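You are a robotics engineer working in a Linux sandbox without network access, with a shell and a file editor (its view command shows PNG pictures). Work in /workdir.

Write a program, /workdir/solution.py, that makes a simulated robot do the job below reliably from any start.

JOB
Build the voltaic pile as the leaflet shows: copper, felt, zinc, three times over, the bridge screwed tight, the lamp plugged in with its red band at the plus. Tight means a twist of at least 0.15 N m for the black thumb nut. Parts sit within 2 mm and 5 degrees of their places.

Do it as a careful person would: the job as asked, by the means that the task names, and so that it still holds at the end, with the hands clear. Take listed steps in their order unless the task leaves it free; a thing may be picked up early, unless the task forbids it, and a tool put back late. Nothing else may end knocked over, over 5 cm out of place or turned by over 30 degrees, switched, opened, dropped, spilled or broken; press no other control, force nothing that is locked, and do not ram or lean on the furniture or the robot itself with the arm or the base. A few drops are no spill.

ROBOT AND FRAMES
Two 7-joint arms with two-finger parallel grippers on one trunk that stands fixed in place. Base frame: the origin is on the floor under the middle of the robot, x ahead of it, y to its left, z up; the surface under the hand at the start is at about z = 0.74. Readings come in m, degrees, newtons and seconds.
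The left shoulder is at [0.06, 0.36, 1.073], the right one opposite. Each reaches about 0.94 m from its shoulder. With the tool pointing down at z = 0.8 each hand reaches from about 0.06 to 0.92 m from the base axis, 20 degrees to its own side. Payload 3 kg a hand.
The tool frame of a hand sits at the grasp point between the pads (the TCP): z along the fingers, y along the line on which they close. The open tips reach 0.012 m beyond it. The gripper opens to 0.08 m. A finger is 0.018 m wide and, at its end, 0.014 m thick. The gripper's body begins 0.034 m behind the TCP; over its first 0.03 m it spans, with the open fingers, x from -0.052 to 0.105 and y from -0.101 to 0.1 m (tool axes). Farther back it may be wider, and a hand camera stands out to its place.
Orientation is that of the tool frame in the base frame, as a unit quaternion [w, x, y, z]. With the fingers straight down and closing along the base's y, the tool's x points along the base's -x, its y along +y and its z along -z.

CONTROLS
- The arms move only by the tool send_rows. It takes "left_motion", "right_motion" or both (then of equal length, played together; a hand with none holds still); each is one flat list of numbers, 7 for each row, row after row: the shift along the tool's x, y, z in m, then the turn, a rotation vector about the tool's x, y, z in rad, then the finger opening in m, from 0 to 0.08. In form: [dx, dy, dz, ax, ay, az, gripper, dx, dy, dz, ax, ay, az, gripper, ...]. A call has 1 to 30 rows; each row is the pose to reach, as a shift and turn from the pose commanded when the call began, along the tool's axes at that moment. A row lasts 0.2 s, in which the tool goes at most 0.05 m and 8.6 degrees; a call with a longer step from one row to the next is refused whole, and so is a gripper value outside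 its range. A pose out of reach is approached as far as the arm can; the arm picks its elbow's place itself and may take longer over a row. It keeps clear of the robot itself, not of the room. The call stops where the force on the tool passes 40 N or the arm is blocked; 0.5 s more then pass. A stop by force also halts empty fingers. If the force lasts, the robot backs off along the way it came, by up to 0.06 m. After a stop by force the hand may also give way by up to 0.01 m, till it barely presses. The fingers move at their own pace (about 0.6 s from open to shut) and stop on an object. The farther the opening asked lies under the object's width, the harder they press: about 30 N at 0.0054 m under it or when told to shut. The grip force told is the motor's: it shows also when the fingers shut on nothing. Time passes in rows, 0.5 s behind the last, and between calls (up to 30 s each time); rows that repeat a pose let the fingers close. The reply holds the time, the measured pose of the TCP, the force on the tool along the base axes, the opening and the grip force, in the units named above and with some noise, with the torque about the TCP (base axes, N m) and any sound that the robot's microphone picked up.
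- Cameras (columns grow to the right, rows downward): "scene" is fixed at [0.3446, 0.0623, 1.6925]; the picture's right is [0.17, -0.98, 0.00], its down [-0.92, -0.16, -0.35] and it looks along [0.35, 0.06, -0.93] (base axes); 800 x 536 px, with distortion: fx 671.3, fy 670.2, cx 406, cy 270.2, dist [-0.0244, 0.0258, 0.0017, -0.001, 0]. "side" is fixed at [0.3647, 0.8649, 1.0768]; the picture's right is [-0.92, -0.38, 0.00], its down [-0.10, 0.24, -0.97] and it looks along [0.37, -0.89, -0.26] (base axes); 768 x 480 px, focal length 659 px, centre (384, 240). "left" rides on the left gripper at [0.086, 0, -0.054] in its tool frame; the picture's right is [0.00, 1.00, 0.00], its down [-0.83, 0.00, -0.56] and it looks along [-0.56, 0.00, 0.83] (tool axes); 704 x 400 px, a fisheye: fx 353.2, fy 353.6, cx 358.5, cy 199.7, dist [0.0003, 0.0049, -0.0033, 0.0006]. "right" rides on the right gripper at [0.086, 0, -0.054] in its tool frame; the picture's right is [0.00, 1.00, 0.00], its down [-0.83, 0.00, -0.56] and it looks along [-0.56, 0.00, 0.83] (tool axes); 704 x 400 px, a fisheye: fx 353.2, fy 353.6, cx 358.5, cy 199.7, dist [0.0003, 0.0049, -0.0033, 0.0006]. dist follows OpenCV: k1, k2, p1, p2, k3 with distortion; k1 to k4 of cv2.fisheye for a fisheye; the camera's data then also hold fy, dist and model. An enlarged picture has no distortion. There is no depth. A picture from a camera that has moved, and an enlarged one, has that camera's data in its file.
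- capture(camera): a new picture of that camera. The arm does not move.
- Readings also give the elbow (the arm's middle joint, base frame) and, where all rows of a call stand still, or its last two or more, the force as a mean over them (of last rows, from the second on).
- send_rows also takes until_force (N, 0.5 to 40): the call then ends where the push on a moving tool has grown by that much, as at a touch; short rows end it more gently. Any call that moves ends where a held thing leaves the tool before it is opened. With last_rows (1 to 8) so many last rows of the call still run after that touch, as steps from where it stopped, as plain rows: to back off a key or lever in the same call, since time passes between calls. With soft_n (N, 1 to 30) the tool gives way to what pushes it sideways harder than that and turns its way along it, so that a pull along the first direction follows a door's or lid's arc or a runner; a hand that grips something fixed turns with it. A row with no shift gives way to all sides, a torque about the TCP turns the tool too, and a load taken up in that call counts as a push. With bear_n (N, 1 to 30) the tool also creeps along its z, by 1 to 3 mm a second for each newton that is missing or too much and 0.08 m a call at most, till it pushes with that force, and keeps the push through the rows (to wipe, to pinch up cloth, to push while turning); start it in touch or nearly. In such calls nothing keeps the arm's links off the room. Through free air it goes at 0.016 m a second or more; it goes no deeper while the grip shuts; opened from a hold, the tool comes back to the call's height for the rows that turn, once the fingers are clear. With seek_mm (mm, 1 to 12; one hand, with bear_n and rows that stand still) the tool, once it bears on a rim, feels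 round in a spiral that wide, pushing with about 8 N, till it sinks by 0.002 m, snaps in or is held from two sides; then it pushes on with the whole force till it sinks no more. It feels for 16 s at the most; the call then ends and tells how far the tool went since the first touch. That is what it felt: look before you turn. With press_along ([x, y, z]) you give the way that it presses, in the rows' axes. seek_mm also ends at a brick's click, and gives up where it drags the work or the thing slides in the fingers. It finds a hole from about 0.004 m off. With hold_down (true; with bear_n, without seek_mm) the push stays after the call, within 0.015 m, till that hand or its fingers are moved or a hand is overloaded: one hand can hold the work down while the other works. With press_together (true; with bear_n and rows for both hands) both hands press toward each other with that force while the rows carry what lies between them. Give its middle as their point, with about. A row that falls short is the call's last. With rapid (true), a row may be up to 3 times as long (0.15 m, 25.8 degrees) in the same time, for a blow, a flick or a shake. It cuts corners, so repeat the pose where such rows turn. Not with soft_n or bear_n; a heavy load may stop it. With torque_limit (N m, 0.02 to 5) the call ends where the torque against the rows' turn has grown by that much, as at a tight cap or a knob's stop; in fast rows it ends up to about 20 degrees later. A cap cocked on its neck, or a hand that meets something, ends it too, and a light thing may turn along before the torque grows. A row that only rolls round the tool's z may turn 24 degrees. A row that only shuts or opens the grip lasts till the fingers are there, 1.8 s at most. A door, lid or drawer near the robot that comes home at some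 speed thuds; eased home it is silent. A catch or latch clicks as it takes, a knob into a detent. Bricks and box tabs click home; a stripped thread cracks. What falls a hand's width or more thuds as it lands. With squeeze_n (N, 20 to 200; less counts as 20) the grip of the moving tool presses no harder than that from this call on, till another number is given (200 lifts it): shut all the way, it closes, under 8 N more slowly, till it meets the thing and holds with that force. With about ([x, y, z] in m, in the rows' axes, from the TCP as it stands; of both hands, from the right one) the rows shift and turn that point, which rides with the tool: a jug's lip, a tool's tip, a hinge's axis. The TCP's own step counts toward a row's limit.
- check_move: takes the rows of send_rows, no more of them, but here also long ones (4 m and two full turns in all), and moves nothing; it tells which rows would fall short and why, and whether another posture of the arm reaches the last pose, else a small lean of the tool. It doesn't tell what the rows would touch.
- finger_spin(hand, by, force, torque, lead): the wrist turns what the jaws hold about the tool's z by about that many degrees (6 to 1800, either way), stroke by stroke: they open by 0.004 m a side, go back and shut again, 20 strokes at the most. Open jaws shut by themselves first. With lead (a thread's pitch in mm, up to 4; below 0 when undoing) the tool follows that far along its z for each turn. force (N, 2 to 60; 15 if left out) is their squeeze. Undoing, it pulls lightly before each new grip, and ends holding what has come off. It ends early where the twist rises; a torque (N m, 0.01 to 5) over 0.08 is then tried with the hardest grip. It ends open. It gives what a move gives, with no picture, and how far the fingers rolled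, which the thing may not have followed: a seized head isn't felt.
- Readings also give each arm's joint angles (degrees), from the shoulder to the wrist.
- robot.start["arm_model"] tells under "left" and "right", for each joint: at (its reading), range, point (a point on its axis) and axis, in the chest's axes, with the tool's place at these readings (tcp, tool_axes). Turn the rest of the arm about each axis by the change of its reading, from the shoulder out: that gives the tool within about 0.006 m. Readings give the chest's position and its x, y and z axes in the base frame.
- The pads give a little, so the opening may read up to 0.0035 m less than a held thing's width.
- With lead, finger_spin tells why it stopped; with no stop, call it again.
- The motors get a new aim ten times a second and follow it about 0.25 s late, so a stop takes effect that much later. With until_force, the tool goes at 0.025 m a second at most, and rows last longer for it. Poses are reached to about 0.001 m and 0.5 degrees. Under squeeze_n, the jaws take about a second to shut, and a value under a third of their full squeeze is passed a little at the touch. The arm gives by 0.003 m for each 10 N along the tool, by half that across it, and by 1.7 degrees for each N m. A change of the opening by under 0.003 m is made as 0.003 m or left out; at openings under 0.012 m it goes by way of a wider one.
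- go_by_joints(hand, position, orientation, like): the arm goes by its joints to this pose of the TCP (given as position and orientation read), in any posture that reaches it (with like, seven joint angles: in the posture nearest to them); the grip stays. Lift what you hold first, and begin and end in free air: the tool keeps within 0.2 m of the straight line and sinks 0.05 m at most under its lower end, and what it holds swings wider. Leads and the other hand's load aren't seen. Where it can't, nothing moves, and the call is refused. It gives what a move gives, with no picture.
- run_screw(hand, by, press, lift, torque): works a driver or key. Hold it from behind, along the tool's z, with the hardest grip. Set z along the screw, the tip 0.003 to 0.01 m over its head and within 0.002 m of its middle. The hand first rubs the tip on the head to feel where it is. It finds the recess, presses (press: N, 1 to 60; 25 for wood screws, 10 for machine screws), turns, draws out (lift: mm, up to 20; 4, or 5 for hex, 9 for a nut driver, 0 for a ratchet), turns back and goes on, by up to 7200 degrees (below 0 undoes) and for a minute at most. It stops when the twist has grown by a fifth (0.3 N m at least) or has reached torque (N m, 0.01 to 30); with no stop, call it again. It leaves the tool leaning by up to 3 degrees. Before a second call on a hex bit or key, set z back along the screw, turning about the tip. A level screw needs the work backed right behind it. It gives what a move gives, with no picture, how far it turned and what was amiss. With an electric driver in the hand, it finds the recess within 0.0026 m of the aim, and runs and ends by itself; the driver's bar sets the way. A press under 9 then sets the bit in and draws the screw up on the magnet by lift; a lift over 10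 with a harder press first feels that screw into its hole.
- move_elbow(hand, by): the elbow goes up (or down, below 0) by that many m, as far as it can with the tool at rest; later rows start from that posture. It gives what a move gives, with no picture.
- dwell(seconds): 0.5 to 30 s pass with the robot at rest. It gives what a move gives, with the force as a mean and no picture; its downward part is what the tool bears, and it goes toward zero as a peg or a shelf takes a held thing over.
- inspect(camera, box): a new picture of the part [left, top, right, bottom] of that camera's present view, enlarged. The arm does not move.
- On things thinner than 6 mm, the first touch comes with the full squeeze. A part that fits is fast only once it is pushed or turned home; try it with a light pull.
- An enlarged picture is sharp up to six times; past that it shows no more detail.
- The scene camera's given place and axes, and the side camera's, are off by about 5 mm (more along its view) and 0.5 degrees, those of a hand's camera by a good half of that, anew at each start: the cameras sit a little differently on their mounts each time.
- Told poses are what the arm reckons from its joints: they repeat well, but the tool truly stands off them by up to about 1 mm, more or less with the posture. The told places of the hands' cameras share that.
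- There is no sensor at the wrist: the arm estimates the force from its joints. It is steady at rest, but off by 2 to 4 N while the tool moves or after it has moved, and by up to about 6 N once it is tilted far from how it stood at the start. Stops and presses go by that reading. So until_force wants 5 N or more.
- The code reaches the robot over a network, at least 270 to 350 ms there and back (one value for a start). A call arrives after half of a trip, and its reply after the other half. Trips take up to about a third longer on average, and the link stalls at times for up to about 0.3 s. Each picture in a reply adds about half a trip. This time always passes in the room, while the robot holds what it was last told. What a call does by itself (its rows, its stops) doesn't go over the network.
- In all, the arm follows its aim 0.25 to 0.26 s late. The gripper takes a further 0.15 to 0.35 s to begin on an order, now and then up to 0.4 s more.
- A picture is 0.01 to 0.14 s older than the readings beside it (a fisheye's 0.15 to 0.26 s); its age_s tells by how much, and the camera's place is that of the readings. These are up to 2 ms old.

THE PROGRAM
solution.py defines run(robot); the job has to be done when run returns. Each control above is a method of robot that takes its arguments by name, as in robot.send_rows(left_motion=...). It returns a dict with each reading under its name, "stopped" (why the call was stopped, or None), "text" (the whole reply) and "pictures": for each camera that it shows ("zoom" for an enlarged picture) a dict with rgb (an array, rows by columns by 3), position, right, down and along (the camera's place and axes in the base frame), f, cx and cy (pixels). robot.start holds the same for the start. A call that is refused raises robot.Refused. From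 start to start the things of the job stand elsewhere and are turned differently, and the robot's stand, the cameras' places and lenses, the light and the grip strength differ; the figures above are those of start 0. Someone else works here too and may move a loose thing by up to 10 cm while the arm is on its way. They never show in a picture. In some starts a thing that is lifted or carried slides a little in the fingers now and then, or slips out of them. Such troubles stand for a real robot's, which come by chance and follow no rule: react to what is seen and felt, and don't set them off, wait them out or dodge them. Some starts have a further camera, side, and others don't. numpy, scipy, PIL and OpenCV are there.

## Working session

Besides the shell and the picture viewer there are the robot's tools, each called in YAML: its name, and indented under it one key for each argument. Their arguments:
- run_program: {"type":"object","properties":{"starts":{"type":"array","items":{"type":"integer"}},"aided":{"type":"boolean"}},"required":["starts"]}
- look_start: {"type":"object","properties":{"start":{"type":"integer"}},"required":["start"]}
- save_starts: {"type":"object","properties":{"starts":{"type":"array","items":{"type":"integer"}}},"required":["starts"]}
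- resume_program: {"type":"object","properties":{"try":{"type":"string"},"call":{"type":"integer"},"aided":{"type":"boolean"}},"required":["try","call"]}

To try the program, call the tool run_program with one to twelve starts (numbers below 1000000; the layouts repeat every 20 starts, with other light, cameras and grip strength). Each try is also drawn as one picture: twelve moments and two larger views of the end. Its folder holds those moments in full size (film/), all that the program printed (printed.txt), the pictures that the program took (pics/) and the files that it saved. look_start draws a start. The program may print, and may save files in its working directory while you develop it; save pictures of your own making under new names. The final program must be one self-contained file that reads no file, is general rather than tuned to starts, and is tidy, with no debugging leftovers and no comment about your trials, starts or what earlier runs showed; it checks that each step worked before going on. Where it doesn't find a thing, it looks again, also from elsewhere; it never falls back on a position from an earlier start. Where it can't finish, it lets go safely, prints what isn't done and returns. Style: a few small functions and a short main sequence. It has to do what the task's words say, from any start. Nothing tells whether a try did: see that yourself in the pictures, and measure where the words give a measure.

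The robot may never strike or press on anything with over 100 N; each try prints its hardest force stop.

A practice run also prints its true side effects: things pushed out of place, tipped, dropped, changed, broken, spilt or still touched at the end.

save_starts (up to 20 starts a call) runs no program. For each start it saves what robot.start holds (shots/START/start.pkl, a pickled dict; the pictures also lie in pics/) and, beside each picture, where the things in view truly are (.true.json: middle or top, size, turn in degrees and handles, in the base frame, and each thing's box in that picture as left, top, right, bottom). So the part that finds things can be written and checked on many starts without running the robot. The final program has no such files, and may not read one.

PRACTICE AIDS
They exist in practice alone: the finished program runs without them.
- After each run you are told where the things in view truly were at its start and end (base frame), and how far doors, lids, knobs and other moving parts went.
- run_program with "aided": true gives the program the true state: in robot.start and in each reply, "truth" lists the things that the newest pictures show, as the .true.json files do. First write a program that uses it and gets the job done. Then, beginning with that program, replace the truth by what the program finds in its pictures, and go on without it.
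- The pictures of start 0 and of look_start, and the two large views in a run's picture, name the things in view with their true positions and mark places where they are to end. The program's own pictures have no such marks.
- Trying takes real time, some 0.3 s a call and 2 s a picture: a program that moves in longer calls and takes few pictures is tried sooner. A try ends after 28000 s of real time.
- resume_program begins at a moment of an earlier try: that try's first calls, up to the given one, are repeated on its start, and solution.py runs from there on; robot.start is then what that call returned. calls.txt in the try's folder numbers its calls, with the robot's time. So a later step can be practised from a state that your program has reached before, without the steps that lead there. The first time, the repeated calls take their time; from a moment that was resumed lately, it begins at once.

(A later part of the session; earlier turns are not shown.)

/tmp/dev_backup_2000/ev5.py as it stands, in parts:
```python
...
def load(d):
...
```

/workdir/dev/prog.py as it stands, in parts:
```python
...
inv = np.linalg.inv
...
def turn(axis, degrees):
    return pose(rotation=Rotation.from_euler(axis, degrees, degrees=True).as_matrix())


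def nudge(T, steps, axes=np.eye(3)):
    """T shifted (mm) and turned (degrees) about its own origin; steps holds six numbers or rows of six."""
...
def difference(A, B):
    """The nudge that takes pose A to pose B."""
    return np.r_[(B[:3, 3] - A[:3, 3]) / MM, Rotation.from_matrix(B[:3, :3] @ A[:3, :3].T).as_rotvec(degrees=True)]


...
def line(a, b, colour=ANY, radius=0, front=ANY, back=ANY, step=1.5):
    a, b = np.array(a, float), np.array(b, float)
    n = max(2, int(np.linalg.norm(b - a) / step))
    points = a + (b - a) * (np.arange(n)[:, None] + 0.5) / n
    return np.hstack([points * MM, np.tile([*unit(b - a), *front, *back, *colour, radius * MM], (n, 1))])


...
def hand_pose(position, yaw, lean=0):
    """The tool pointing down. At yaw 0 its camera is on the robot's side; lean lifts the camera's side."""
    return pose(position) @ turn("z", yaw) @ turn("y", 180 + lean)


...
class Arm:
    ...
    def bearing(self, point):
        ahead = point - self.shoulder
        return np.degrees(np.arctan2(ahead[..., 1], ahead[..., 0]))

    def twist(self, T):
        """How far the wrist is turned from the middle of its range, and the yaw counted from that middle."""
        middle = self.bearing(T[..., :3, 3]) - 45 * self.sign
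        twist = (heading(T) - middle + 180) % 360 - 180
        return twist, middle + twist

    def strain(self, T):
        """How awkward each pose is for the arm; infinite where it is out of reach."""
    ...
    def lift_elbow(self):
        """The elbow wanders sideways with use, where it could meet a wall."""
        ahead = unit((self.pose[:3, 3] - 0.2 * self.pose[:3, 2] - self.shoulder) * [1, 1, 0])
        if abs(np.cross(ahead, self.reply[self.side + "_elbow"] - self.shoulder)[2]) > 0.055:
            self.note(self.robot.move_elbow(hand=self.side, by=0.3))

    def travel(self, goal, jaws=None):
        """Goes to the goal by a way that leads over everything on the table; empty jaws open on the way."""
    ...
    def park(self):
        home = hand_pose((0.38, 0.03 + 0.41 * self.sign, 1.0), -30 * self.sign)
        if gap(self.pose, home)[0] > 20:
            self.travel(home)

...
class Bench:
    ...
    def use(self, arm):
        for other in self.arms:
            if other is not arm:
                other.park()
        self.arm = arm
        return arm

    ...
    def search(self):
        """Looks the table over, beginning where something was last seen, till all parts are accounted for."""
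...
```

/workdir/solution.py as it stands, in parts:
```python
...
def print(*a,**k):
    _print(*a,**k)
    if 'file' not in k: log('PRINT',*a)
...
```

```bash
cd /workdir; awk '/step 13/{f=1} f' runs/042_start116/log.txt | cut -c1-260 | awk -F'[][ ]' '$2<330 || $2>394'
```

```text
[312 1004s] ==== step 13 plug
[313 1009s] R travel<pick_up [ 506.7 -224.7  854.6] F [1.9, 0.4, 0.1] o 43.7 0.0     E-399
[314 1010s] R travel<pick_up [ 507.8 -224.6  823.8] F [1.4, -0.8, -0.1] o 43.7 0.1     E-404
[315 1010s]   fit pick_up plug [ 494.8 -216.3  749.9] y149.3 t68.3 q0.32 p0.60 d [ 0.7  0.2  0.3 -0.4 -0.2  0.1]
[315 1010s] PRINT Step 13: the plug is no longer where it was.
[316 1015s] R travel<watch [ 508.  -224.4  854.6] F [1.0, -0.4, -1.0] o 43.7 0.0     E-398
[317 1016s] R lift_elbow<travel [ 508.  -224.3  854.4] F [0.5, -1.0, -0.9] o 43.7 0.0 {'by': 0.3}    E-369
[318 1018s] R travel<watch [ 512.9 -219.8  876.1] F [1.7, -1.3, -2.4] o 79.7 0.0     E-350
[319 1020s] R travel<watch [ 518.9 -214.7  897.9] F [1.3, 0.1, -2.0] o 79.7 0.0     E-337
[320 1022s] R travel<watch [ 524.4 -209.7  919.6] F [0.5, 1.3, -2.5] o 79.7 0.1     E-331
[321 1025s] R travel<watch [ 528.7 -205.5  937.8] F [1.5, 0.5, -2.1] o 79.7 0.1     E-329
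[323 1025s]   fit scan plug [ 493.8 -216.5  750.3] y149.0 t68.9 q0.70 p0.92 d [ 0.   0.   0.3 -0.8  0.1 -0.2]
[324 1032s] R travel<pick_up [ 523.5 -210.7  916.1] F [0.4, 0.1, 0.1] o 43.7 0.0     E-332
[325 1034s] R travel<pick_up [ 517.2 -215.5  894.9] F [2.2, -0.3, -0.2] o 43.7 0.1     E-338
[326 1036s] R travel<pick_up [ 511.9 -220.2  873.3] F [1.2, -0.4, -1.2] o 43.7 0.0     E-352
[327 1038s] R travel<pick_up [ 507.7 -224.7  854.7] F [2.3, -1.1, 0.9] o 43.7 0.1     E-368
[328 1040s] R travel<pick_up [ 506.5 -224.4  824.5] F [1.1, -0.4, 0.0] o 43.7 0.1     E-371
[329 1040s]   fit pick_up plug [ 493.8 -216.5  750.3] y149.0 t68.9 q0.00 p0.59 d [0. 0. 0. 0. 0. 0.]
[329 1040s] PRINT Step 13: the plug is no longer where it was.
[395 1183s] R travel<watch [ 508.1 -224.6  854.7] F [1.7, 0.8, -1.4] o 43.7 0.1     E-365
[396 1185s] R travel<watch [ 512.9 -219.7  876.6] F [0.6, -0.5, -1.4] o 79.7 0.1     E-347
[397 1187s] R travel<watch [ 518.4 -214.1  898.2] F [1.7, 0.5, -2.1] o 79.7 0.0     E-336
[398 1189s] R travel<watch [ 523.5 -209.4  920. ] F [1.0, 0.3, -3.0] o 79.7 0.1     E-329
[399 1191s] R travel<watch [ 528.  -204.4  938. ] F [0.7, 0.3, -1.6] o 79.7 0.0     E-326
[401 1191s]   fit scan plug [ 493.7 -216.3  750.4] y149.0 t69.0 q0.71 p0.93 d [  5.2  -1.8  -8.1 -10.4 -18.3  -3. ]
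[402 1199s] R travel<park [ 379.7 -380.6  999.8] F [1.3, 0.4, -1.5] o 79.7 0.0     E-361
[403 1201s] L travel<pick_up [415.9 216.  957.2] F [-1.9, -0.9, 0.2] o 30.4 0.0     E330
[404 1204s] L travel<pick_up [452.7  -7.7 912.7] F [1.2, -3.0, 1.4] o 30.4 0.0     E250
[405 1205s] L lift_elbow<travel [453.2  -7.1 912.8] F [1.3, -2.3, 1.2] o 30.4 0.1 {'by': 0.3}    E232
[406 1207s] L travel<pick_up [ 472.  -121.7  890.2] F [1.4, -2.8, 1.5] o 30.4 0.1     E157
[407 1208s] L travel<pick_up [ 472.8 -122.8  890.2] F [1.5, -3.2, 1.8] o 30.4 0.0     E156
[407 1208s] PRINT Step 13: the left hand didn't get where it was sent.
[408 1210s] L travel<park [434.5 102.2 935.1] F [2.0, -2.1, 1.3] o 30.4 0.2     E297
[409 1212s] L travel<park [396.9 327.  979.8] F [0.9, -2.4, 0.9] o 30.4 0.0     E385
[410 1214s] L travel<park [ 378.3  439.6 1002.3] F [-0.5, -2.7, 1.3] o 30.4 0.1     E390
[411 1217s] R travel<watch [ 528.5 -204.9  938.5] F [0.9, 0.2, -2.2] o 79.7 0.1     E-327
[413 1217s]   fit scan plug [ 493.9 -216.3  750.2] y149.0 t69.0 q0.69 p0.93 d [  1.9  -2.5  -5.7 -15.6 -13.8  -0.1]
[414 1225s] R travel<pick_up [ 515.7 -205.6  899.8] F [1.2, 2.9, -2.6] o 29.8 0.1     E-298
[415 1227s] R travel<pick_up [ 506.4 -205.1  873.5] F [0.4, 2.6, -2.0] o 29.8 0.1     E-273
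[416 1229s] R travel<pick_up [ 505.6 -205.   828.5] F [1.0, 2.8, -2.8] o 29.8 0.0     E-264
[417 1229s]   fit pick_up plug [ 494.  -216.2  750.5] y149.2 t68.3 q0.63 p0.96 d [ 0.1  0.   0.2  0.  -0.9  0.2]
[418 1236s] R close_on<pick_up [ 505.5 -205.8  793.9] F [-0.9, 2.9, -2.3] o 29.8 0.1 {'until_force': 15}    E-257
[419 1238s] R close_on<pick_up [ 505.9 -204.5  769.5] F [1.1, 2.3, -1.2] o 29.8 0.1 {'until_force': 8}    E-252
[420 1240s] R grip<close_on [ 506.1 -204.8  768.7] F [1.0, 3.2, -2.2] o 21.1 30.5     E-252
[421 1242s] R close_on<pick_up [ 505.9 -204.6  788.6] F [0.5, 3.4, -4.8] o 21.1 30.0     E-255
[421 1242s] STOP plug table [ 417.6 -193.4  774.1] y119.8 t135.0
[422 1245s] R travel<hover [ 506.7 -204.9  874.2] F [-0.9, 3.1, -4.6] o 21.1 29.9     E-272
[423 1247s] R travel<hover [ 480.2 -201.8  874.4] F [1.2, 1.6, -2.8] o 21.1 30.4     E-318
[424 1249s] R travel<hover [ 452.9 -198.7  874.2] F [2.5, -1.2, -0.2] o 21.1 29.7     E-325
[425 1251s] R travel<hover [ 426.5 -194.5  874.6] F [1.9, -2.9, 1.0] o 21.1 29.9     E-340
[426 1253s] R travel<hover [ 417.8 -194.2  873.9] F [1.5, -1.8, 0.7] o 21.1 30.0     E-347
[427 1255s] R travel<hover [ 417.8 -192.9  823. ] F [0.1, -1.8, 0.9] o 21.1 29.9     E-347
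[428 1255s]   fit check_load plug [ 399.2 -183.8  806.9] y39.0 t90.2 q0.80 p0.90 d [-1.4  1.2 -0.4  1.   0.6  0. ]
[428 1255s]   fit check_load plug [ 399.2 -183.8  806.8] y107.8 t90.2 q0.78 p0.90 d [ 0.  -0.  -0.1  0.   0.  -0. ]
[429 1258s] R travel<lay_down [ 418.6 -193.8  786.2] F [1.0, -2.6, 2.1] o 21.1 30.0     E-347
[430 1262s] R lay_down<advance [ 418.5 -194.1  773.6] F [2.1, -1.4, 3.1] o 21.1 29.5 {'until_force': 6} stopped in row 16 (right hand): the force on the tool changed by as much as was asked; the commanded pose now    E-348
[431 1263s] R grip<let_go [ 418.4 -194.   773.6] F [2.0, -1.3, 2.7] o 31.3 0.1     E-348
[432 1266s] R travel<pick_up [ 418.2 -194.2  872.3] F [0.8, -3.1, 0.5] o 31.3 0.0     E-348
[433 1268s] R travel<pick_up [ 418.5 -189.3  872.8] F [1.1, -1.1, 0.0] o 28.2 0.2     E-328
[434 1270s] R travel<pick_up [ 417.4 -184.7  873.1] F [1.1, 0.3, -1.3] o 28.2 0.1     E-323
[435 1272s] R travel<pick_up [ 416.5 -180.2  873. ] F [1.3, 2.3, -1.9] o 28.2 0.1     E-316
[436 1274s] R travel<pick_up [ 416.2 -175.6  873.4] F [0.8, 1.6, -1.7] o 28.2 0.0     E-306
[437 1276s] R travel<pick_up [ 415.  -176.6  823.3] F [0.8, 1.9, -2.4] o 28.2 0.0     E-301
[438 1276s]   fit pick_up plug [ 400.  -185.9  758.5] y-153.6 t90.0 q0.90 p1.00 d [ 0.1 -0.9  0.5 -0.  -0.  -0.1]
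[439 1281s] R close_on<pick_up [ 415.3 -176.7  788.8] F [0.5, 2.6, -1.1] o 28.2 0.0 {'until_force': 15}    E-297
[440 1284s] R close_on<pick_up [ 415.3 -176.7  764.3] F [1.5, 1.6, -0.7] o 28.2 0.0 {'until_force': 8}    E-294
[441 1285s] R grip<close_on [ 415.4 -176.7  764.3] F [1.4, 1.6, -0.7] o 20.5 30.4     E-294
[442 1288s] R close_on<pick_up [ 415.5 -176.8  784.2] F [0.9, 1.8, -4.2] o 20.5 29.6     E-296
[442 1288s] STOP plug holder [ 571.8 -194.6  785.9] y179.9 t140.0
[443 1290s] R travel<hover [ 415.4 -176.8  871.4] F [0.8, 1.8, -3.1] o 20.5 29.9     E-305
[444 1292s] R travel<hover [ 447.  -180.2  871.7] F [-0.8, 1.7, -1.6] o 20.5 30.5     E-309
[445 1294s] R travel<hover [ 478.2 -184.2  872.1] F [-0.5, 1.4, -1.9] o 20.5 29.8     E-326
[446 1296s] R travel<hover [ 509.4 -187.6  872.1] F [-0.4, 0.5, -1.7] o 20.5 30.0     E-347
[447 1298s] R travel<hover [ 540.6 -191.9  871.7] F [0.4, -0.4, -0.9] o 20.5 30.3     E-390
[448 1299s] R lift_elbow<travel [ 540.4 -191.5  872.2] F [1.1, -0.8, -1.5] o 20.5 30.9 {'by': 0.3}    E-369
[449 1302s] R travel<hover [ 571.8 -195.1  871.6] F [1.2, 0.1, -1.0] o 20.5 30.1     E-370
[450 1304s] R travel<hover [ 571.7 -194.9  835. ] F [0.2, 0.9, 0.0] o 20.5 30.3     E-370
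[451 1304s]   fit check_load plug [ 565.4 -194.7  817.2] y89.5 t2.1 q0.89 p0.92 d [-0.2  0.2 -0.2 -0.  -2.  -0.4]
[451 1304s]   fit check_load plug [ 565.  -194.8  817.7] y89.9 t0.2 q0.85 p0.93 d [-0.4 -0.1  0.5  0.  -0.  -0. ]
[452 1304s]   fit check_holder holder [ 565.7 -194.5  765.5] y89.9 t0.0 q0.95 p0.00 d [ 0.   0.1  0.5 -0.   0.   0.1]
[453 1307s] R approach<stand_in_holder [ 572.9 -194.5  811.6] F [1.6, 0.5, 0.0] o 20.5 30.0 {'until_force': 12}    E-369
[454 1309s] R approach<stand_in_holder [ 572.5 -194.8  799.7] F [1.3, 0.4, 1.4] o 20.5 29.9 {'until_force': 12}    E-369
[455 1312s] R thread<stand_in_holder [ 572.5 -194.4  785.3] F [0.8, 0.1, 0.5] o 20.5 29.7 {'until_force': 10}    E-368
[456 1314s] R grip<let_go [ 572.6 -194.4  785.4] F [0.8, 0.1, 0.6] o 30.4 0.0     E-368
[456 1314s] PRINT Giving up: the plug wouldn't go on.
[457 1316s] R travel<park [ 572.9 -195.   864.5] F [1.1, 0.5, -1.6] o 30.4 0.1     E-371
[458 1317s] R lift_elbow<travel [ 572.9 -195.   864.5] F [0.8, 0.5, -1.1] o 30.4 0.2 {'by': 0.3}    E-354
[459 1319s] R travel<park [ 524.8 -241.8  898. ] F [2.1, -0.1, -0.7] o 30.4 0.1     E-373
[460 1321s] R travel<park [ 476.6 -288.8  931.3] F [1.5, -0.6, -0.9] o 30.4 0.1     E-344
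[461 1323s] R travel<park [ 428.3 -334.1  965.3] F [0.7, 0.1, -1.2] o 30.4 0.1     E-300
[462 1325s] R lift_elbow<travel [ 428.4 -334.5  965.1] F [1.0, 0.6, -1.4] o 30.4 0.1 {'by': 0.3}    E-347
[463 1327s] R travel<park [ 380.4 -381.   998.8] F [1.2, 1.0, -1.8] o 30.4 0.2     E-302
[463 1327s] PRINT Not done: plug.
[463 1327s] cpu 134.445995466
```

```bash
cd /workdir; cat dev/show.py; ls runs/042_start116/o315* runs/042_start116/o323* runs/042_start114/o349* runs/042_start114/o352* runs/042_start114/o355*; python3 dev/show.py 3 500 042_start116:315,323 042_start114:349,352
```

```text
import sys,glob,cv2
from tools import sheet
ims=[]
for a in sys.argv[3:]:
    run,pats=a.split(':')
    for pat in pats.split(','):
        for x in sorted(glob.glob(f'/workdir/runs/{run}/o{pat}*.jpg') or glob.glob(f'/workdir/runs/{run}/{pat}')):
            i=cv2.imread(x)[...,::-1].copy(); cv2.putText(i,run[4:]+' '+x.split('/')[-1][:-4],(5,22),0,.7,(255,255,0),2); ims.append(i)
sheet(ims,int(sys.argv[1]),w=int(sys.argv[2]))
runs/042_start114/o349_check_load_plug_0.66.jpg
runs/042_start114/o349_check_load_plug_0.72.jpg
runs/042_start114/o352_check_load_plug_0.69.jpg
runs/042_start114/o352_check_load_plug_0.75.jpg
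runs/042_start114/o355_check_load_plug_0.67.jpg
runs/042_start114/o355_check_load_plug_0.71.jpg
runs/042_start116/o315_pick_up_plug_0.32.jpg
runs/042_start116/o323_scan_plug_0.70.jpg
```

View /workdir/v/a.png

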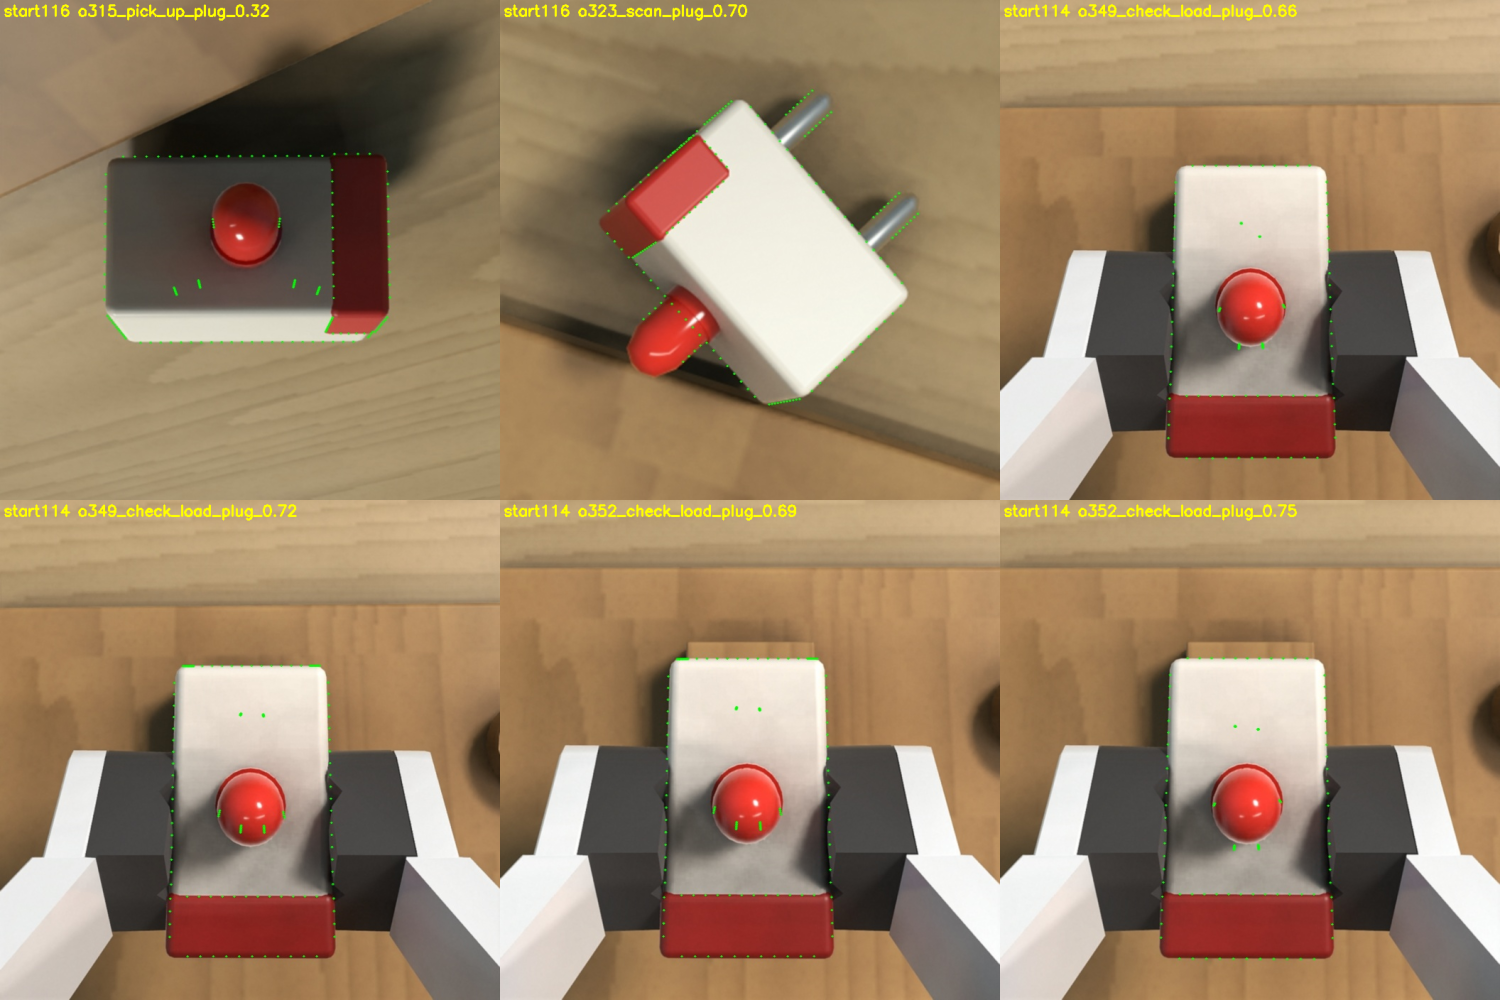

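```bash
cd /workdir; cp -r dev /tmp/dev_backup_2240; cat > /tmp/diag.py <<'EOF'

def run(robot):
    np.set_printoptions(suppress=True, precision=3, linewidth=200)
    s = robot.start
    pic = robot.capture(camera="left")
    s["pictures"] = dict(pic["pictures"]); s["pictures"].update(robot.capture(camera="right")["pictures"])
    s.setdefault("chest position", [0, 0, 1.073])
    arm = Arm(robot, "left"); arm.jaws = 0
    print(arm.pose, s["left_joint angles"], s["right_joint angles"], s["right_position"], s["right_elbow"])
    goal = hand_pose((0.5617, -0.1947, 0.876), 0, 30)
    for goal in (hand_pose((0.5617, -0.1947, 0.876), 0, 30), hand_pose((0.5617, -0.1947, 0.876), 0, -30)):
        start = arm.pose
        spin = arm.twist(goal)[1] - arm.twist(start)[1]
        way, lean = difference(start, goal)[:3], difference(start, turn("z", -spin) @ goal)[3:]
        print("spin", spin, "lean", lean, arm.strain(goal), arm.strain(start))
        poses = [nudge(nudge(start, [*way * t, *lean * t]), [0, 0, 0, 0, 0, spin * t]) for t in np.arange(1, 13) / 12]
        steps = inv(start) @ np.array(poses)
        rows = np.column_stack([steps[:, :3, 3], Rotation.from_matrix(steps[:, :3, :3]).as_rotvec(), np.zeros(len(steps))])
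        print(robot.check_move(left_motion=rows.ravel().tolist())["text"][:900])
EOF
cat dev/prog.py /tmp/diag.py > solution.py
```

```text
(no output)
```

resume_program:
  try: "042_start114"
  call: 381

```text
start 114: the program ran to its end; ended at 1204 s after 4 calls; force stops 0; side effects: volta lamp is still touched; picture: runs/043_start114/film.png
truly, at the start (base frame, m): pile stand middle [0.606, 0.146, 0.78], turned -179.0 degrees; copper disc middle [0.714, 0.355, 0.759], turned -91.0 degrees; felt disc middle [0.57, 0.357, 0.76], turned -91.0 degrees; zinc disc middle [0.563, -0.122, 0.759], turned -90.0 degrees; copper disc middle [0.569, 0.281, 0.759], turned -91.0 degrees; felt disc middle [0.707, -0.122, 0.76], turned -90.0 degrees; zinc disc middle [0.641, 0.28, 0.759], turned -91.0 degrees; copper disc middle [0.635, -0.122, 0.759], turned -90.0 degrees; felt disc middle [0.713, 0.279, 0.76], turned -91.0 degrees; zinc disc middle [0.642, 0.356, 0.759], turned -91.0 degrees; brass bridge middle [0.685, -0.19, 0.759], turned 0.0 degrees; black thumb nut middle [0.7, -0.244, 0.755], turned -90.0 degrees; black thumb nut middle [0.625, -0.244, 0.755], turned -90.0 degrees; lamp plug middle [0.474, -0.21, 0.75], turned 39.0 degrees; fittings board middle [0.635, -0.175, 0.753], turned -90.0 degrees; disc board middle [0.642, 0.318, 0.75], turned -91.0 degrees
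truly, at the end (base frame, m): pile stand middle [0.605, 0.145, 0.78], turned -179.0 degrees; copper disc middle [0.667, 0.146, 0.767], turned -102.0 degrees; felt disc middle [0.667, 0.146, 0.772], turned -102.0 degrees; zinc disc middle [0.667, 0.147, 0.804], turned -64.0 degrees; copper disc middle [0.667, 0.147, 0.795], turned -102.0 degrees; felt disc middle [0.667, 0.146, 0.8], turned -55.0 degrees; zinc disc middle [0.667, 0.146, 0.777], turned -94.0 degrees; copper disc middle [0.667, 0.147, 0.781], turned -67.0 degrees; felt disc middle [0.667, 0.147, 0.786], turned -112.0 degrees; zinc disc middle [0.668, 0.146, 0.791], turned -108.0 degrees; brass bridge middle [0.63, 0.146, 0.809], turned 1.0 degrees; black thumb nut middle [0.667, 0.146, 0.818], turned 3.0 degrees; black thumb nut middle [0.593, 0.145, 0.818], turned 80.0 degrees; lamp plug middle [0.399, -0.204, 0.869], turned -61.0 degrees; fittings board middle [0.635, -0.175, 0.753], turned -90.0 degrees
[[ 0.408  0.487  0.772  0.389]
 [ 0.24  -0.873  0.424 -0.209]
 [ 0.881  0.012 -0.473  0.876]
 [ 0.     0.     0.     1.   ]] [75.0, 44.5, -1.0, 90.2, -60.4, 78.5, -44.2] [2.4, -37.1, -6.4, 164.3, -4.9, 52.5, -29.6] [0.3794, -0.3796, 1.0001] [-0.0651, -0.3739, 1.375]
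spin 150.85881233485193 lean [-14.859  28.06   -0.195] inf 6.578144007260977
left hand would fall short: row 2, 3, 4, 5, 6, 7, 8, 9, 10, 11, 12 (row 2: the arm would meet the other arm; short by 0.004 m and 3.0 degrees; no clear posture reaches the last pose from here; it does with the tool turned by [-26.0, 0.0, 15.0] degrees about the base axes)
spin 150.85881233485193 lean [-44.198  80.397  -0.563] 2.2937341364731063 6.578144007260977
left hand would fall short: row 2, 3, 4, 5, 6, 7, 8, 9, 10, 11, 12 (row 2: the arm would meet the other arm; short by 0.015 m and 14.0 degrees; another posture of the arm reaches the last pose)
```

```bash
cd /workdir; cat > /tmp/diag.py <<'EOF'

def run(robot):
    import pickle
    s = robot.start
    pic = robot.capture(camera="left")
    s["pictures"] = dict(pic["pictures"]); s["pictures"].update(robot.capture(camera="right")["pictures"])
    s.setdefault("chest position", [0, 0, 1.073])
    arms = [Arm(robot, "left"), Arm(robot, "right")]
    rnd = np.random.default_rng(1); out = []
    for arm, other in (arms, arms[::-1]):
        other.park()
        p = np.array([0.5, 0.12 * arm.sign, 0.9])
        arm.travel(hand_pose(p, arm.bearing(p) - 45 * arm.sign))
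        arm.lift_elbow()
        n = 0
        while n < 450:
            p = [rnd.uniform(.36, .75), 0.03 - arm.sign * rnd.uniform(-0.1, .36), rnd.uniform(.77, .88)]
            goal = turn("z", 0) @ hand_pose(p, rnd.uniform(0, 360), rnd.uniform(-61, 61))
            if not arm.strain(goal) < 12: continue
            n += 1
            start = arm.pose
            spin = arm.twist(goal)[1] - arm.twist(start)[1]
            way, lean = difference(start, goal)[:3], difference(start, turn("z", -spin) @ goal)[3:]
            poses = [nudge(nudge(start, [*way * t, *lean * t]), [0, 0, 0, 0, 0, spin * t]) for t in np.arange(1, 21) / 20]
            steps = inv(start) @ np.array(poses)
            rows = np.column_stack([steps[:, :3, 3], Rotation.from_matrix(steps[:, :3, :3]).as_rotvec(), np.full(len(steps), 0.03)])
            try:
                text = robot.check_move(**{arm.side + "_motion": rows.ravel().tolist()})["text"]
            except robot.Refused as e:
                text = "REFUSED " + str(e)
            out.append((arm.side, np.array(poses), text))
        pickle.dump(out, open("map.pkl", "wb"))
EOF
cat dev/prog.py /tmp/diag.py > solution.py
```

```text
(no output)
```

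resume_program:
  try: "042_start114"
  call: 1

```text
start 114: the program ran to its end; ended at 317 s after 905 calls; force stops 0; side effects: none; picture: runs/044_start114/film.png
truly, at the start (base frame, m): pile stand middle [0.606, 0.146, 0.78], turned -179.0 degrees; copper disc middle [0.714, 0.355, 0.759], turned -91.0 degrees; felt disc middle [0.57, 0.357, 0.76], turned -91.0 degrees; zinc disc middle [0.563, -0.122, 0.759], turned -90.0 degrees; copper disc middle [0.569, 0.281, 0.759], turned -91.0 degrees; felt disc middle [0.707, -0.122, 0.76], turned -90.0 degrees; zinc disc middle [0.641, 0.28, 0.759], turned -91.0 degrees; copper disc middle [0.635, -0.122, 0.759], turned -90.0 degrees; felt disc middle [0.713, 0.279, 0.76], turned -91.0 degrees; zinc disc middle [0.642, 0.356, 0.759], turned -91.0 degrees; brass bridge middle [0.685, -0.19, 0.759], turned 0.0 degrees; black thumb nut middle [0.7, -0.244, 0.755], turned -90.0 degrees; black thumb nut middle [0.625, -0.244, 0.755], turned -90.0 degrees; lamp plug middle [0.474, -0.21, 0.75], turned 39.0 degrees; fittings board middle [0.635, -0.175, 0.753], turned -90.0 degrees; disc board middle [0.642, 0.318, 0.75], turned -91.0 degrees
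truly, at the end (base frame, m): pile stand middle [0.606, 0.146, 0.78], turned -179.0 degrees; copper disc middle [0.714, 0.355, 0.759], turned -91.0 degrees; felt disc middle [0.57, 0.357, 0.76], turned -91.0 degrees; zinc disc middle [0.563, -0.122, 0.759], turned -90.0 degrees; copper disc middle [0.569, 0.281, 0.759], turned -91.0 degrees; felt disc middle [0.707, -0.122, 0.76], turned -90.0 degrees; zinc disc middle [0.641, 0.28, 0.759], turned -91.0 degrees; copper disc middle [0.635, -0.122, 0.759], turned -90.0 degrees; felt disc middle [0.713, 0.279, 0.76], turned -91.0 degrees; zinc disc middle [0.642, 0.356, 0.759], turned -91.0 degrees; brass bridge middle [0.685, -0.19, 0.759], turned 0.0 degrees; black thumb nut middle [0.7, -0.244, 0.755], turned -90.0 degrees; black thumb nut middle [0.625, -0.244, 0.755], turned -90.0 degrees; lamp plug middle [0.474, -0.21, 0.75], turned 39.0 degrees; fittings board middle [0.635, -0.175, 0.753], turned -90.0 degrees; orange t-shirt middle [0.589, 0.647, 0.771], its own corners (two of the hem, then the upper outer ends) [[0.621, 0.658, 0.749], [0.595, 0.665, 0.741], [0.531, 0.733, 0.741], [0.616, 0.547, 0.742]], the middle of its top edge [0.545, 0.63, 0.742], 21% lying open
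```

```bash
cd /workdir/dev; cat > m1.py <<'EOF'
import pickle,re,numpy as np,collections
from prog import *
import matplotlib; matplotlib.use('Agg')
EOF
python3 -c "import matplotlib" 2>&1; cat > m1.py <<'EOF'
import pickle,re,numpy as np,collections,cv2
from prog import *
D=pickle.load(open('/workdir/runs/044_start114/map.pkl','rb'))
def why(t):
    if 'fall short' not in t: return 'ok',None
    m=re.search(r'\(row (\d+): ([^;]*);',t); return m[2],int(m[1])
print(collections.Counter((s,why(t)[0]) for s,_,t in D))
print([t for s,_,t in D if why(t)[0]=='ok'][0][:200])
im=np.full((700,1500,3),255,np.uint8)
cols={}
for s,P,t in D:
    w,r=why(t); T=P[-1] if r is None else P[r-1]
    sg=1 if s=='left' else -1
    if w=='ok': c=(0,200,0)
    elif 'other arm' in w: c=(0,0,255)
    else: c=(255,0,0)
    f=lambda p:(int((0 if sg>0 else 750)+375-(p[1]-0.03)*sg*-1000*-1+ -200),int(700-(p[0]-0.1)*1000))
    a,b=T[:3,3],T[:3,3]-0.207*T[:3,2]
    cv2.line(im,f(a),f(b),c,1,cv2.LINE_AA); cv2.circle(im,f(b),3,c,-1)
    cv2.circle(im,f(np.array([0.38,0.03-0.41*sg])),10,(0,0,0),2)
cv2.imwrite('/workdir/v/a.png',im)
EOF
python3 m1.py
```

```text
Traceback (most recent call last):
  File "<string>", line 1, in <module>
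    import matplotlib
ModuleNotFoundError: No module named 'matplotlib'
Counter({('right', 'ok'): 443, ('left', 'ok'): 429, ('left', 'the arm would meet the other arm'): 21, ('right', 'the arm would meet the other arm'): 6, ('right', 'joint 7 at its end (1 is at the shoulder)'): 1})
every row is in reach
```

View /workdir/v/a.png

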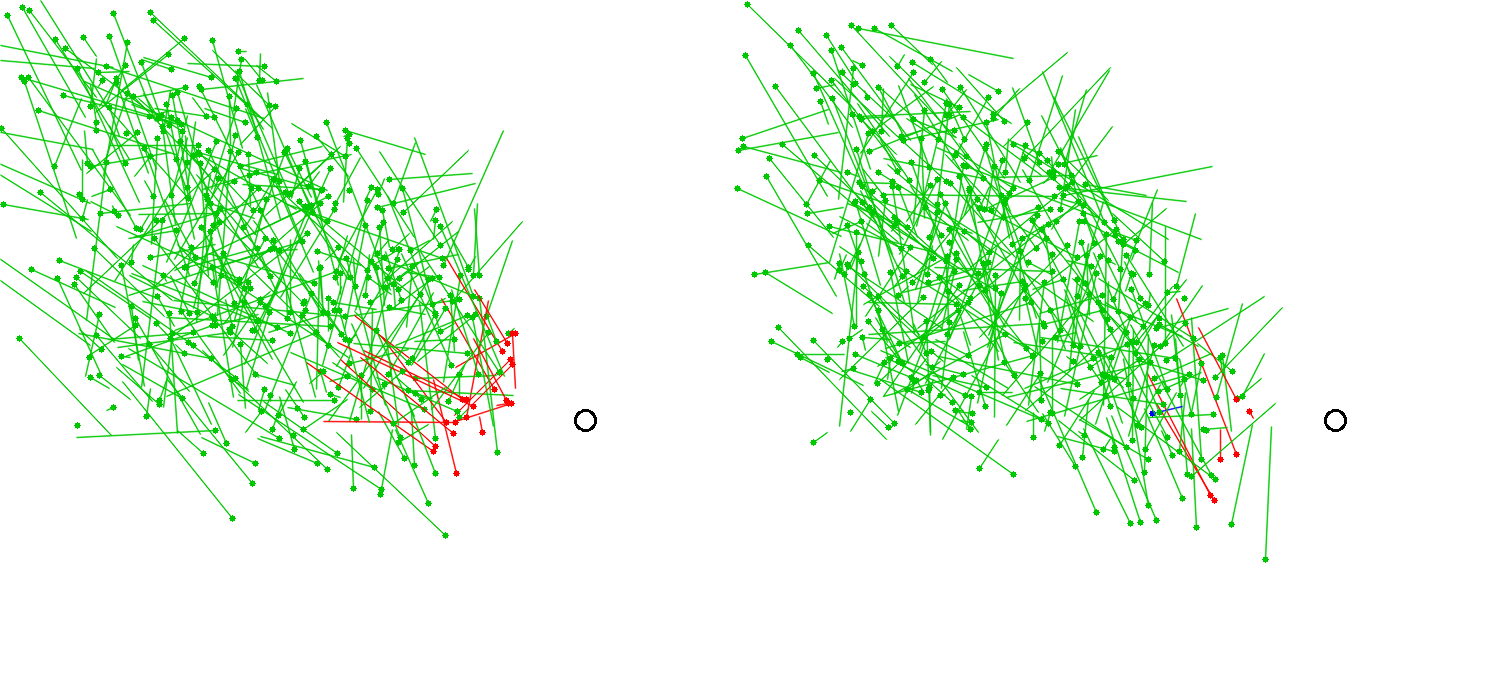

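```bash
cd /workdir/dev; cat >> m1.py <<'EOF'
for back in (0.207,0.25,0.3):
    bad,good=[],[]
    for s,P,t in D:
        w,r=why(t); T=P[-1] if r is None else P[r-1]; sg=1 if s=='left' else -1
        p=T[:3,3]-back*T[:3,2]; d=np.hypot(p[0]-.38,p[1]-(0.03-0.41*sg))
        (good if w=='ok' else bad if 'other' in w else []).append(d)
    bad,good=np.array(bad),np.array(good); print(back,np.sort(bad).round(3)[-8:],'good lost',[(th,int((good<th).sum())) for th in (.16,.18,.2,.22)])
EOF
python3 m1.py
```

```text
Counter({('right', 'ok'): 443, ('left', 'ok'): 429, ('left', 'the arm would meet the other arm'): 21, ('right', 'the arm would meet the other arm'): 6, ('right', 'joint 7 at its end (1 is at the shoulder)'): 1})
every row is in reach
0.207 [0.13  0.132 0.138 0.139 0.145 0.145 0.151 0.155] good lost [(0.16, 43), (0.18, 69), (0.2, 97), (0.22, 128)]
0.25 [0.123 0.125 0.126 0.135 0.137 0.143 0.148 0.15 ] good lost [(0.16, 45), (0.18, 70), (0.2, 98), (0.22, 136)]
0.3 [0.125 0.126 0.127 0.133 0.138 0.152 0.156 0.161] good lost [(0.16, 49), (0.18, 68), (0.2, 103), (0.22, 139)]
```

```bash
cd /workdir; awk '/step 10/{f=1} /step 11/{f=0} f' runs/042_start111/log.txt | grep -v "travel<\|lift_elbow" | cut -c1-200; python3 dev/show.py 3 500 042_start111:248,252,256,262,268,297
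```

```text
[234 512s] ==== step 10 bridge
[238 522s]   fit pick_up bridge [ 684.6 -240.6  756.4] y0.1 t0.0 q0.93 p1.00 d [-0.8  0.5 -0.   0.   0.   0.1]
[239 526s] R close_on<pick_up [ 685.4 -240.6  792. ] F [-0.5, 0.3, 1.3] o 30.4 0.1 {'until_force': 15}    E-314
[240 529s] R close_on<pick_up [ 683.7 -240.5  765.4] F [-0.2, 0.4, 1.3] o 30.4 0.0 {'until_force': 8}    E-312
[241 530s] R grip<close_on [ 683.7 -240.5  765.6] F [0.0, 0.3, 1.8] o 21.2 30.6     E-312
[242 533s] R close_on<pick_up [ 683.8 -240.7  785.1] F [-0.1, 1.2, -0.6] o 21.2 29.8     E-313
[242 533s] STOP bridge seat [671.6   3.1 818.9] y11.7 t179.7
[245 539s] R grip<travel [ 683.6 -240.3  852.7] F [-0.3, 0.6, 0.5] o 32.8 0.1     E-318
[245 539s] PRINT Step 10: the part slipped out of the fingers.
[248 541s]   fit scan bridge [ 701.5 -202.7  744.7] y168.4 t6.5 q0.59 p1.00 d [ 0.1 -0.5  4.7  4.4 -4.8 -0.4]
[250 547s]   fit pick_up bridge [ 701.4 -202.9  745.7] y168.3 t3.2 q0.69 p1.00 d [-0.1 -0.3  1.  -1.6  3.2  0.1]
[252 552s]   fit pick_up bridge [ 700.9 -203.   746.3] y168.3 t1.4 q0.79 p1.00 d [-0.5 -0.1  0.6 -4.   0.9  0. ]
[254 556s]   fit pick_up bridge [ 702.  -204.1  744.5] y168.9 t1.8 q0.75 p1.00 d [ 1.1 -1.1 -1.8  0.8 -1.   0.6]
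[256 560s]   fit pick_up bridge [ 701.8 -202.5  745.1] y168.2 t4.7 q0.67 p1.00 d [-0.3  1.6  0.6  4.4 -0.8 -0.6]
[256 560s] PRINT Step 10: no hand can take the bridge where it lies.
[260 566s]   fit scan bridge [ 701.2 -203.2  740. ] y168.6 t0.0 q0.73 p1.00 d [-0.   0.1  0.  -0.  -0.   0. ]
[262 575s]   fit pick_up bridge [ 701.7 -202.8  745.3] y168.3 t3.1 q0.69 p1.00 d [ 0.5  0.4  5.3  2.5 -1.8 -0.4]
[264 579s]   fit pick_up bridge [ 700.9 -202.9  746.4] y168.3 t1.5 q0.78 p1.00 d [-0.7 -0.1  1.1 -3.7  0.9  0. ]
[266 584s]   fit pick_up bridge [ 702.3 -204.   744.3] y168.9 t1.8 q0.76 p1.00 d [ 1.3 -1.  -2.1  1.  -0.9  0.6]
[268 588s]   fit pick_up bridge [ 700.6 -203.4  747.9] y168.6 t0.0 q0.69 p1.00 d [-1.6  0.6  3.6  0.2  1.8 -0.3]
[268 588s] PRINT Step 10: no hand can take the bridge where it lies.
[271 591s]   fit scan bridge [ 701.3 -203.3  744.8] y168.8 t6.1 q0.72 p1.00 d [ 0.3  0.1  4.8  4.1 -4.5  0.1]
[272 591s]   fit scan nut [703.7 -32.3 754.5] y-77.2 t119.6 q0.00 p0.00 d [0. 0. 0. 0. 0. 0.]
[274 604s]   fit pick_up bridge [ 701.6 -202.9  745.8] y168.3 t2.9 q0.70 p1.00 d [ 0.2  0.3  1.  -1.6  3.  -0.4]
[276 608s]   fit pick_up bridge [ 701.  -203.   746.5] y168.3 t1.5 q0.79 p1.00 d [-0.5 -0.   0.7 -3.7  0.7 -0. ]
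[278 613s]   fit pick_up bridge [ 702.2 -203.9  744.3] y168.9 t1.8 q0.76 p1.00 d [ 1.1 -0.9 -2.2  0.8 -0.9  0.6]
[280 617s]   fit pick_up bridge [ 701.6 -202.9  745.5] y168.3 t3.2 q0.70 p1.00 d [-0.6  1.   1.2  3.2 -0.1 -0.6]
[280 617s] PRINT Step 10: no hand can take the bridge where it lies.
[283 620s]   fit scan bridge [ 701.5 -203.4  744.9] y168.4 t3.0 q0.73 p1.00 d [ 0.  -0.1  0.  -2.5  0.7 -0.2]
[284 620s]   fit scan nut [ 802.8 -108.9  759.1] y7.5 t63.3 q0.64 p1.00 d [ 3.3  3.8 -6.3 -0.  -0.   0. ]
[286 632s]   fit pick_up bridge [ 701.8 -202.8  745.2] y168.2 t3.9 q0.70 p1.00 d [ 0.3  0.7  0.4  5.  -0.1 -0.2]
[288 636s]   fit pick_up bridge [ 700.9 -203.   746.2] y168.2 t1.5 q0.80 p1.00 d [-0.9 -0.2  1.  -4.2  1.5  0. ]
[290 641s]   fit pick_up bridge [ 702.2 -204.2  744.1] y168.7 t3.8 q0.75 p1.00 d [ 1.3 -1.2 -2.1 -2.4 -0.4  0.5]
[292 644s]   fit pick_up bridge [ 701.6 -203.   745.3] y168.3 t4.0 q0.70 p1.00 d [-0.6  1.3  1.2  7.  -0.8 -0.4]
[292 644s] PRINT Step 10: no hand can take the bridge where it lies.
[295 648s]   fit scan bridge [ 701.2 -203.1  740. ] y168.6 t0.0 q0.73 p1.00 d [-0.   0.1  0.  -0.   0.   0. ]
[297 657s]   fit pick_up bridge [ 700.7 -203.3  747.9] y168.6 t0.0 q0.71 p1.00 d [-0.5 -0.2  7.9  0.   0.  -0. ]
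[300 663s]   fit pick_up bridge [ 701.  -203.5  745.7] y168.6 t1.9 q0.80 p1.00 d [ 0.3 -0.2 -2.3 -0.4 -1.8  0. ]
[301 667s] R close_on<pick_up [ 737.8 -210.7  784.8] F [-0.7, 0.5, 0.5] o 29.6 0.0 {'until_force': 15}    E-293
[302 670s] R close_on<pick_up [ 737.7 -211.4  760.3] F [-1.6, 0.6, 3.0] o 29.6 0.1 {'until_force': 8}    E-292
[303 672s] R grip<close_on [ 737.9 -210.9  760.8] F [-0.5, 1.9, 3.4] o 21.6 29.6     E-292
[304 674s] R close_on<pick_up [ 737.8 -211.1  779.1] F [0.0, 1.2, -0.1] o 21.6 29.9     E-293
[304 674s] STOP bridge seat [709.8  11.1 823.6] y11.8 t179.9
[307 680s]   fit check_load bridge [672.6   2.8 860.4] y-169.1 t1.1 q0.87 p0.95 d [-0.3 -1.   1.  -0.2  1.1 -0.4]
[307 680s]   fit check_load bridge [672.4   2.8 860. ] y-168.7 t0.4 q0.70 p0.95 d [-0.2 -0.  -0.4 -0.   0.  -0.1]
[308 680s]   fit check_stand stand [646.8  -2.9 760. ] y-168.6 t0.1 q0.82 p0.47 d [-1.1 -1.   0.  -0.  -0.  -0.3]
[309 684s] R approach<slip_on [708.4  11.2 847.4] F [-0.6, 1.4, 0.8] o 21.6 30.1 {'until_force': 12}    E-222
[310 686s] R approach<slip_on [709.2  10.4 834.9] F [0.0, -0.2, 0.7] o 21.6 30.2 {'until_force': 12}    E-221
[311 688s] R thread<slip_on [708.8  11.3 821.4] F [-0.4, -0.8, 0.3] o 21.6 29.7 {'until_force': 10}    E-220
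[312 690s] R grip<let_go [708.9  11.3 821.6] F [-0.3, -0.5, 1.2] o 31.6 0.0     E-220
[313 692s] R is_seated<attempt [708.5  11.4 870.9] F [-0.6, 0.9, -0.1] o 31.6 0.2     E-225
[314 692s]   fit is_seated bridge [671.4   2.7 805.1] y-168.8 t0.7 q0.92 p0.99 d [ 0.1  0.6 -1.4  0.1 -0.8 -0.2]
```

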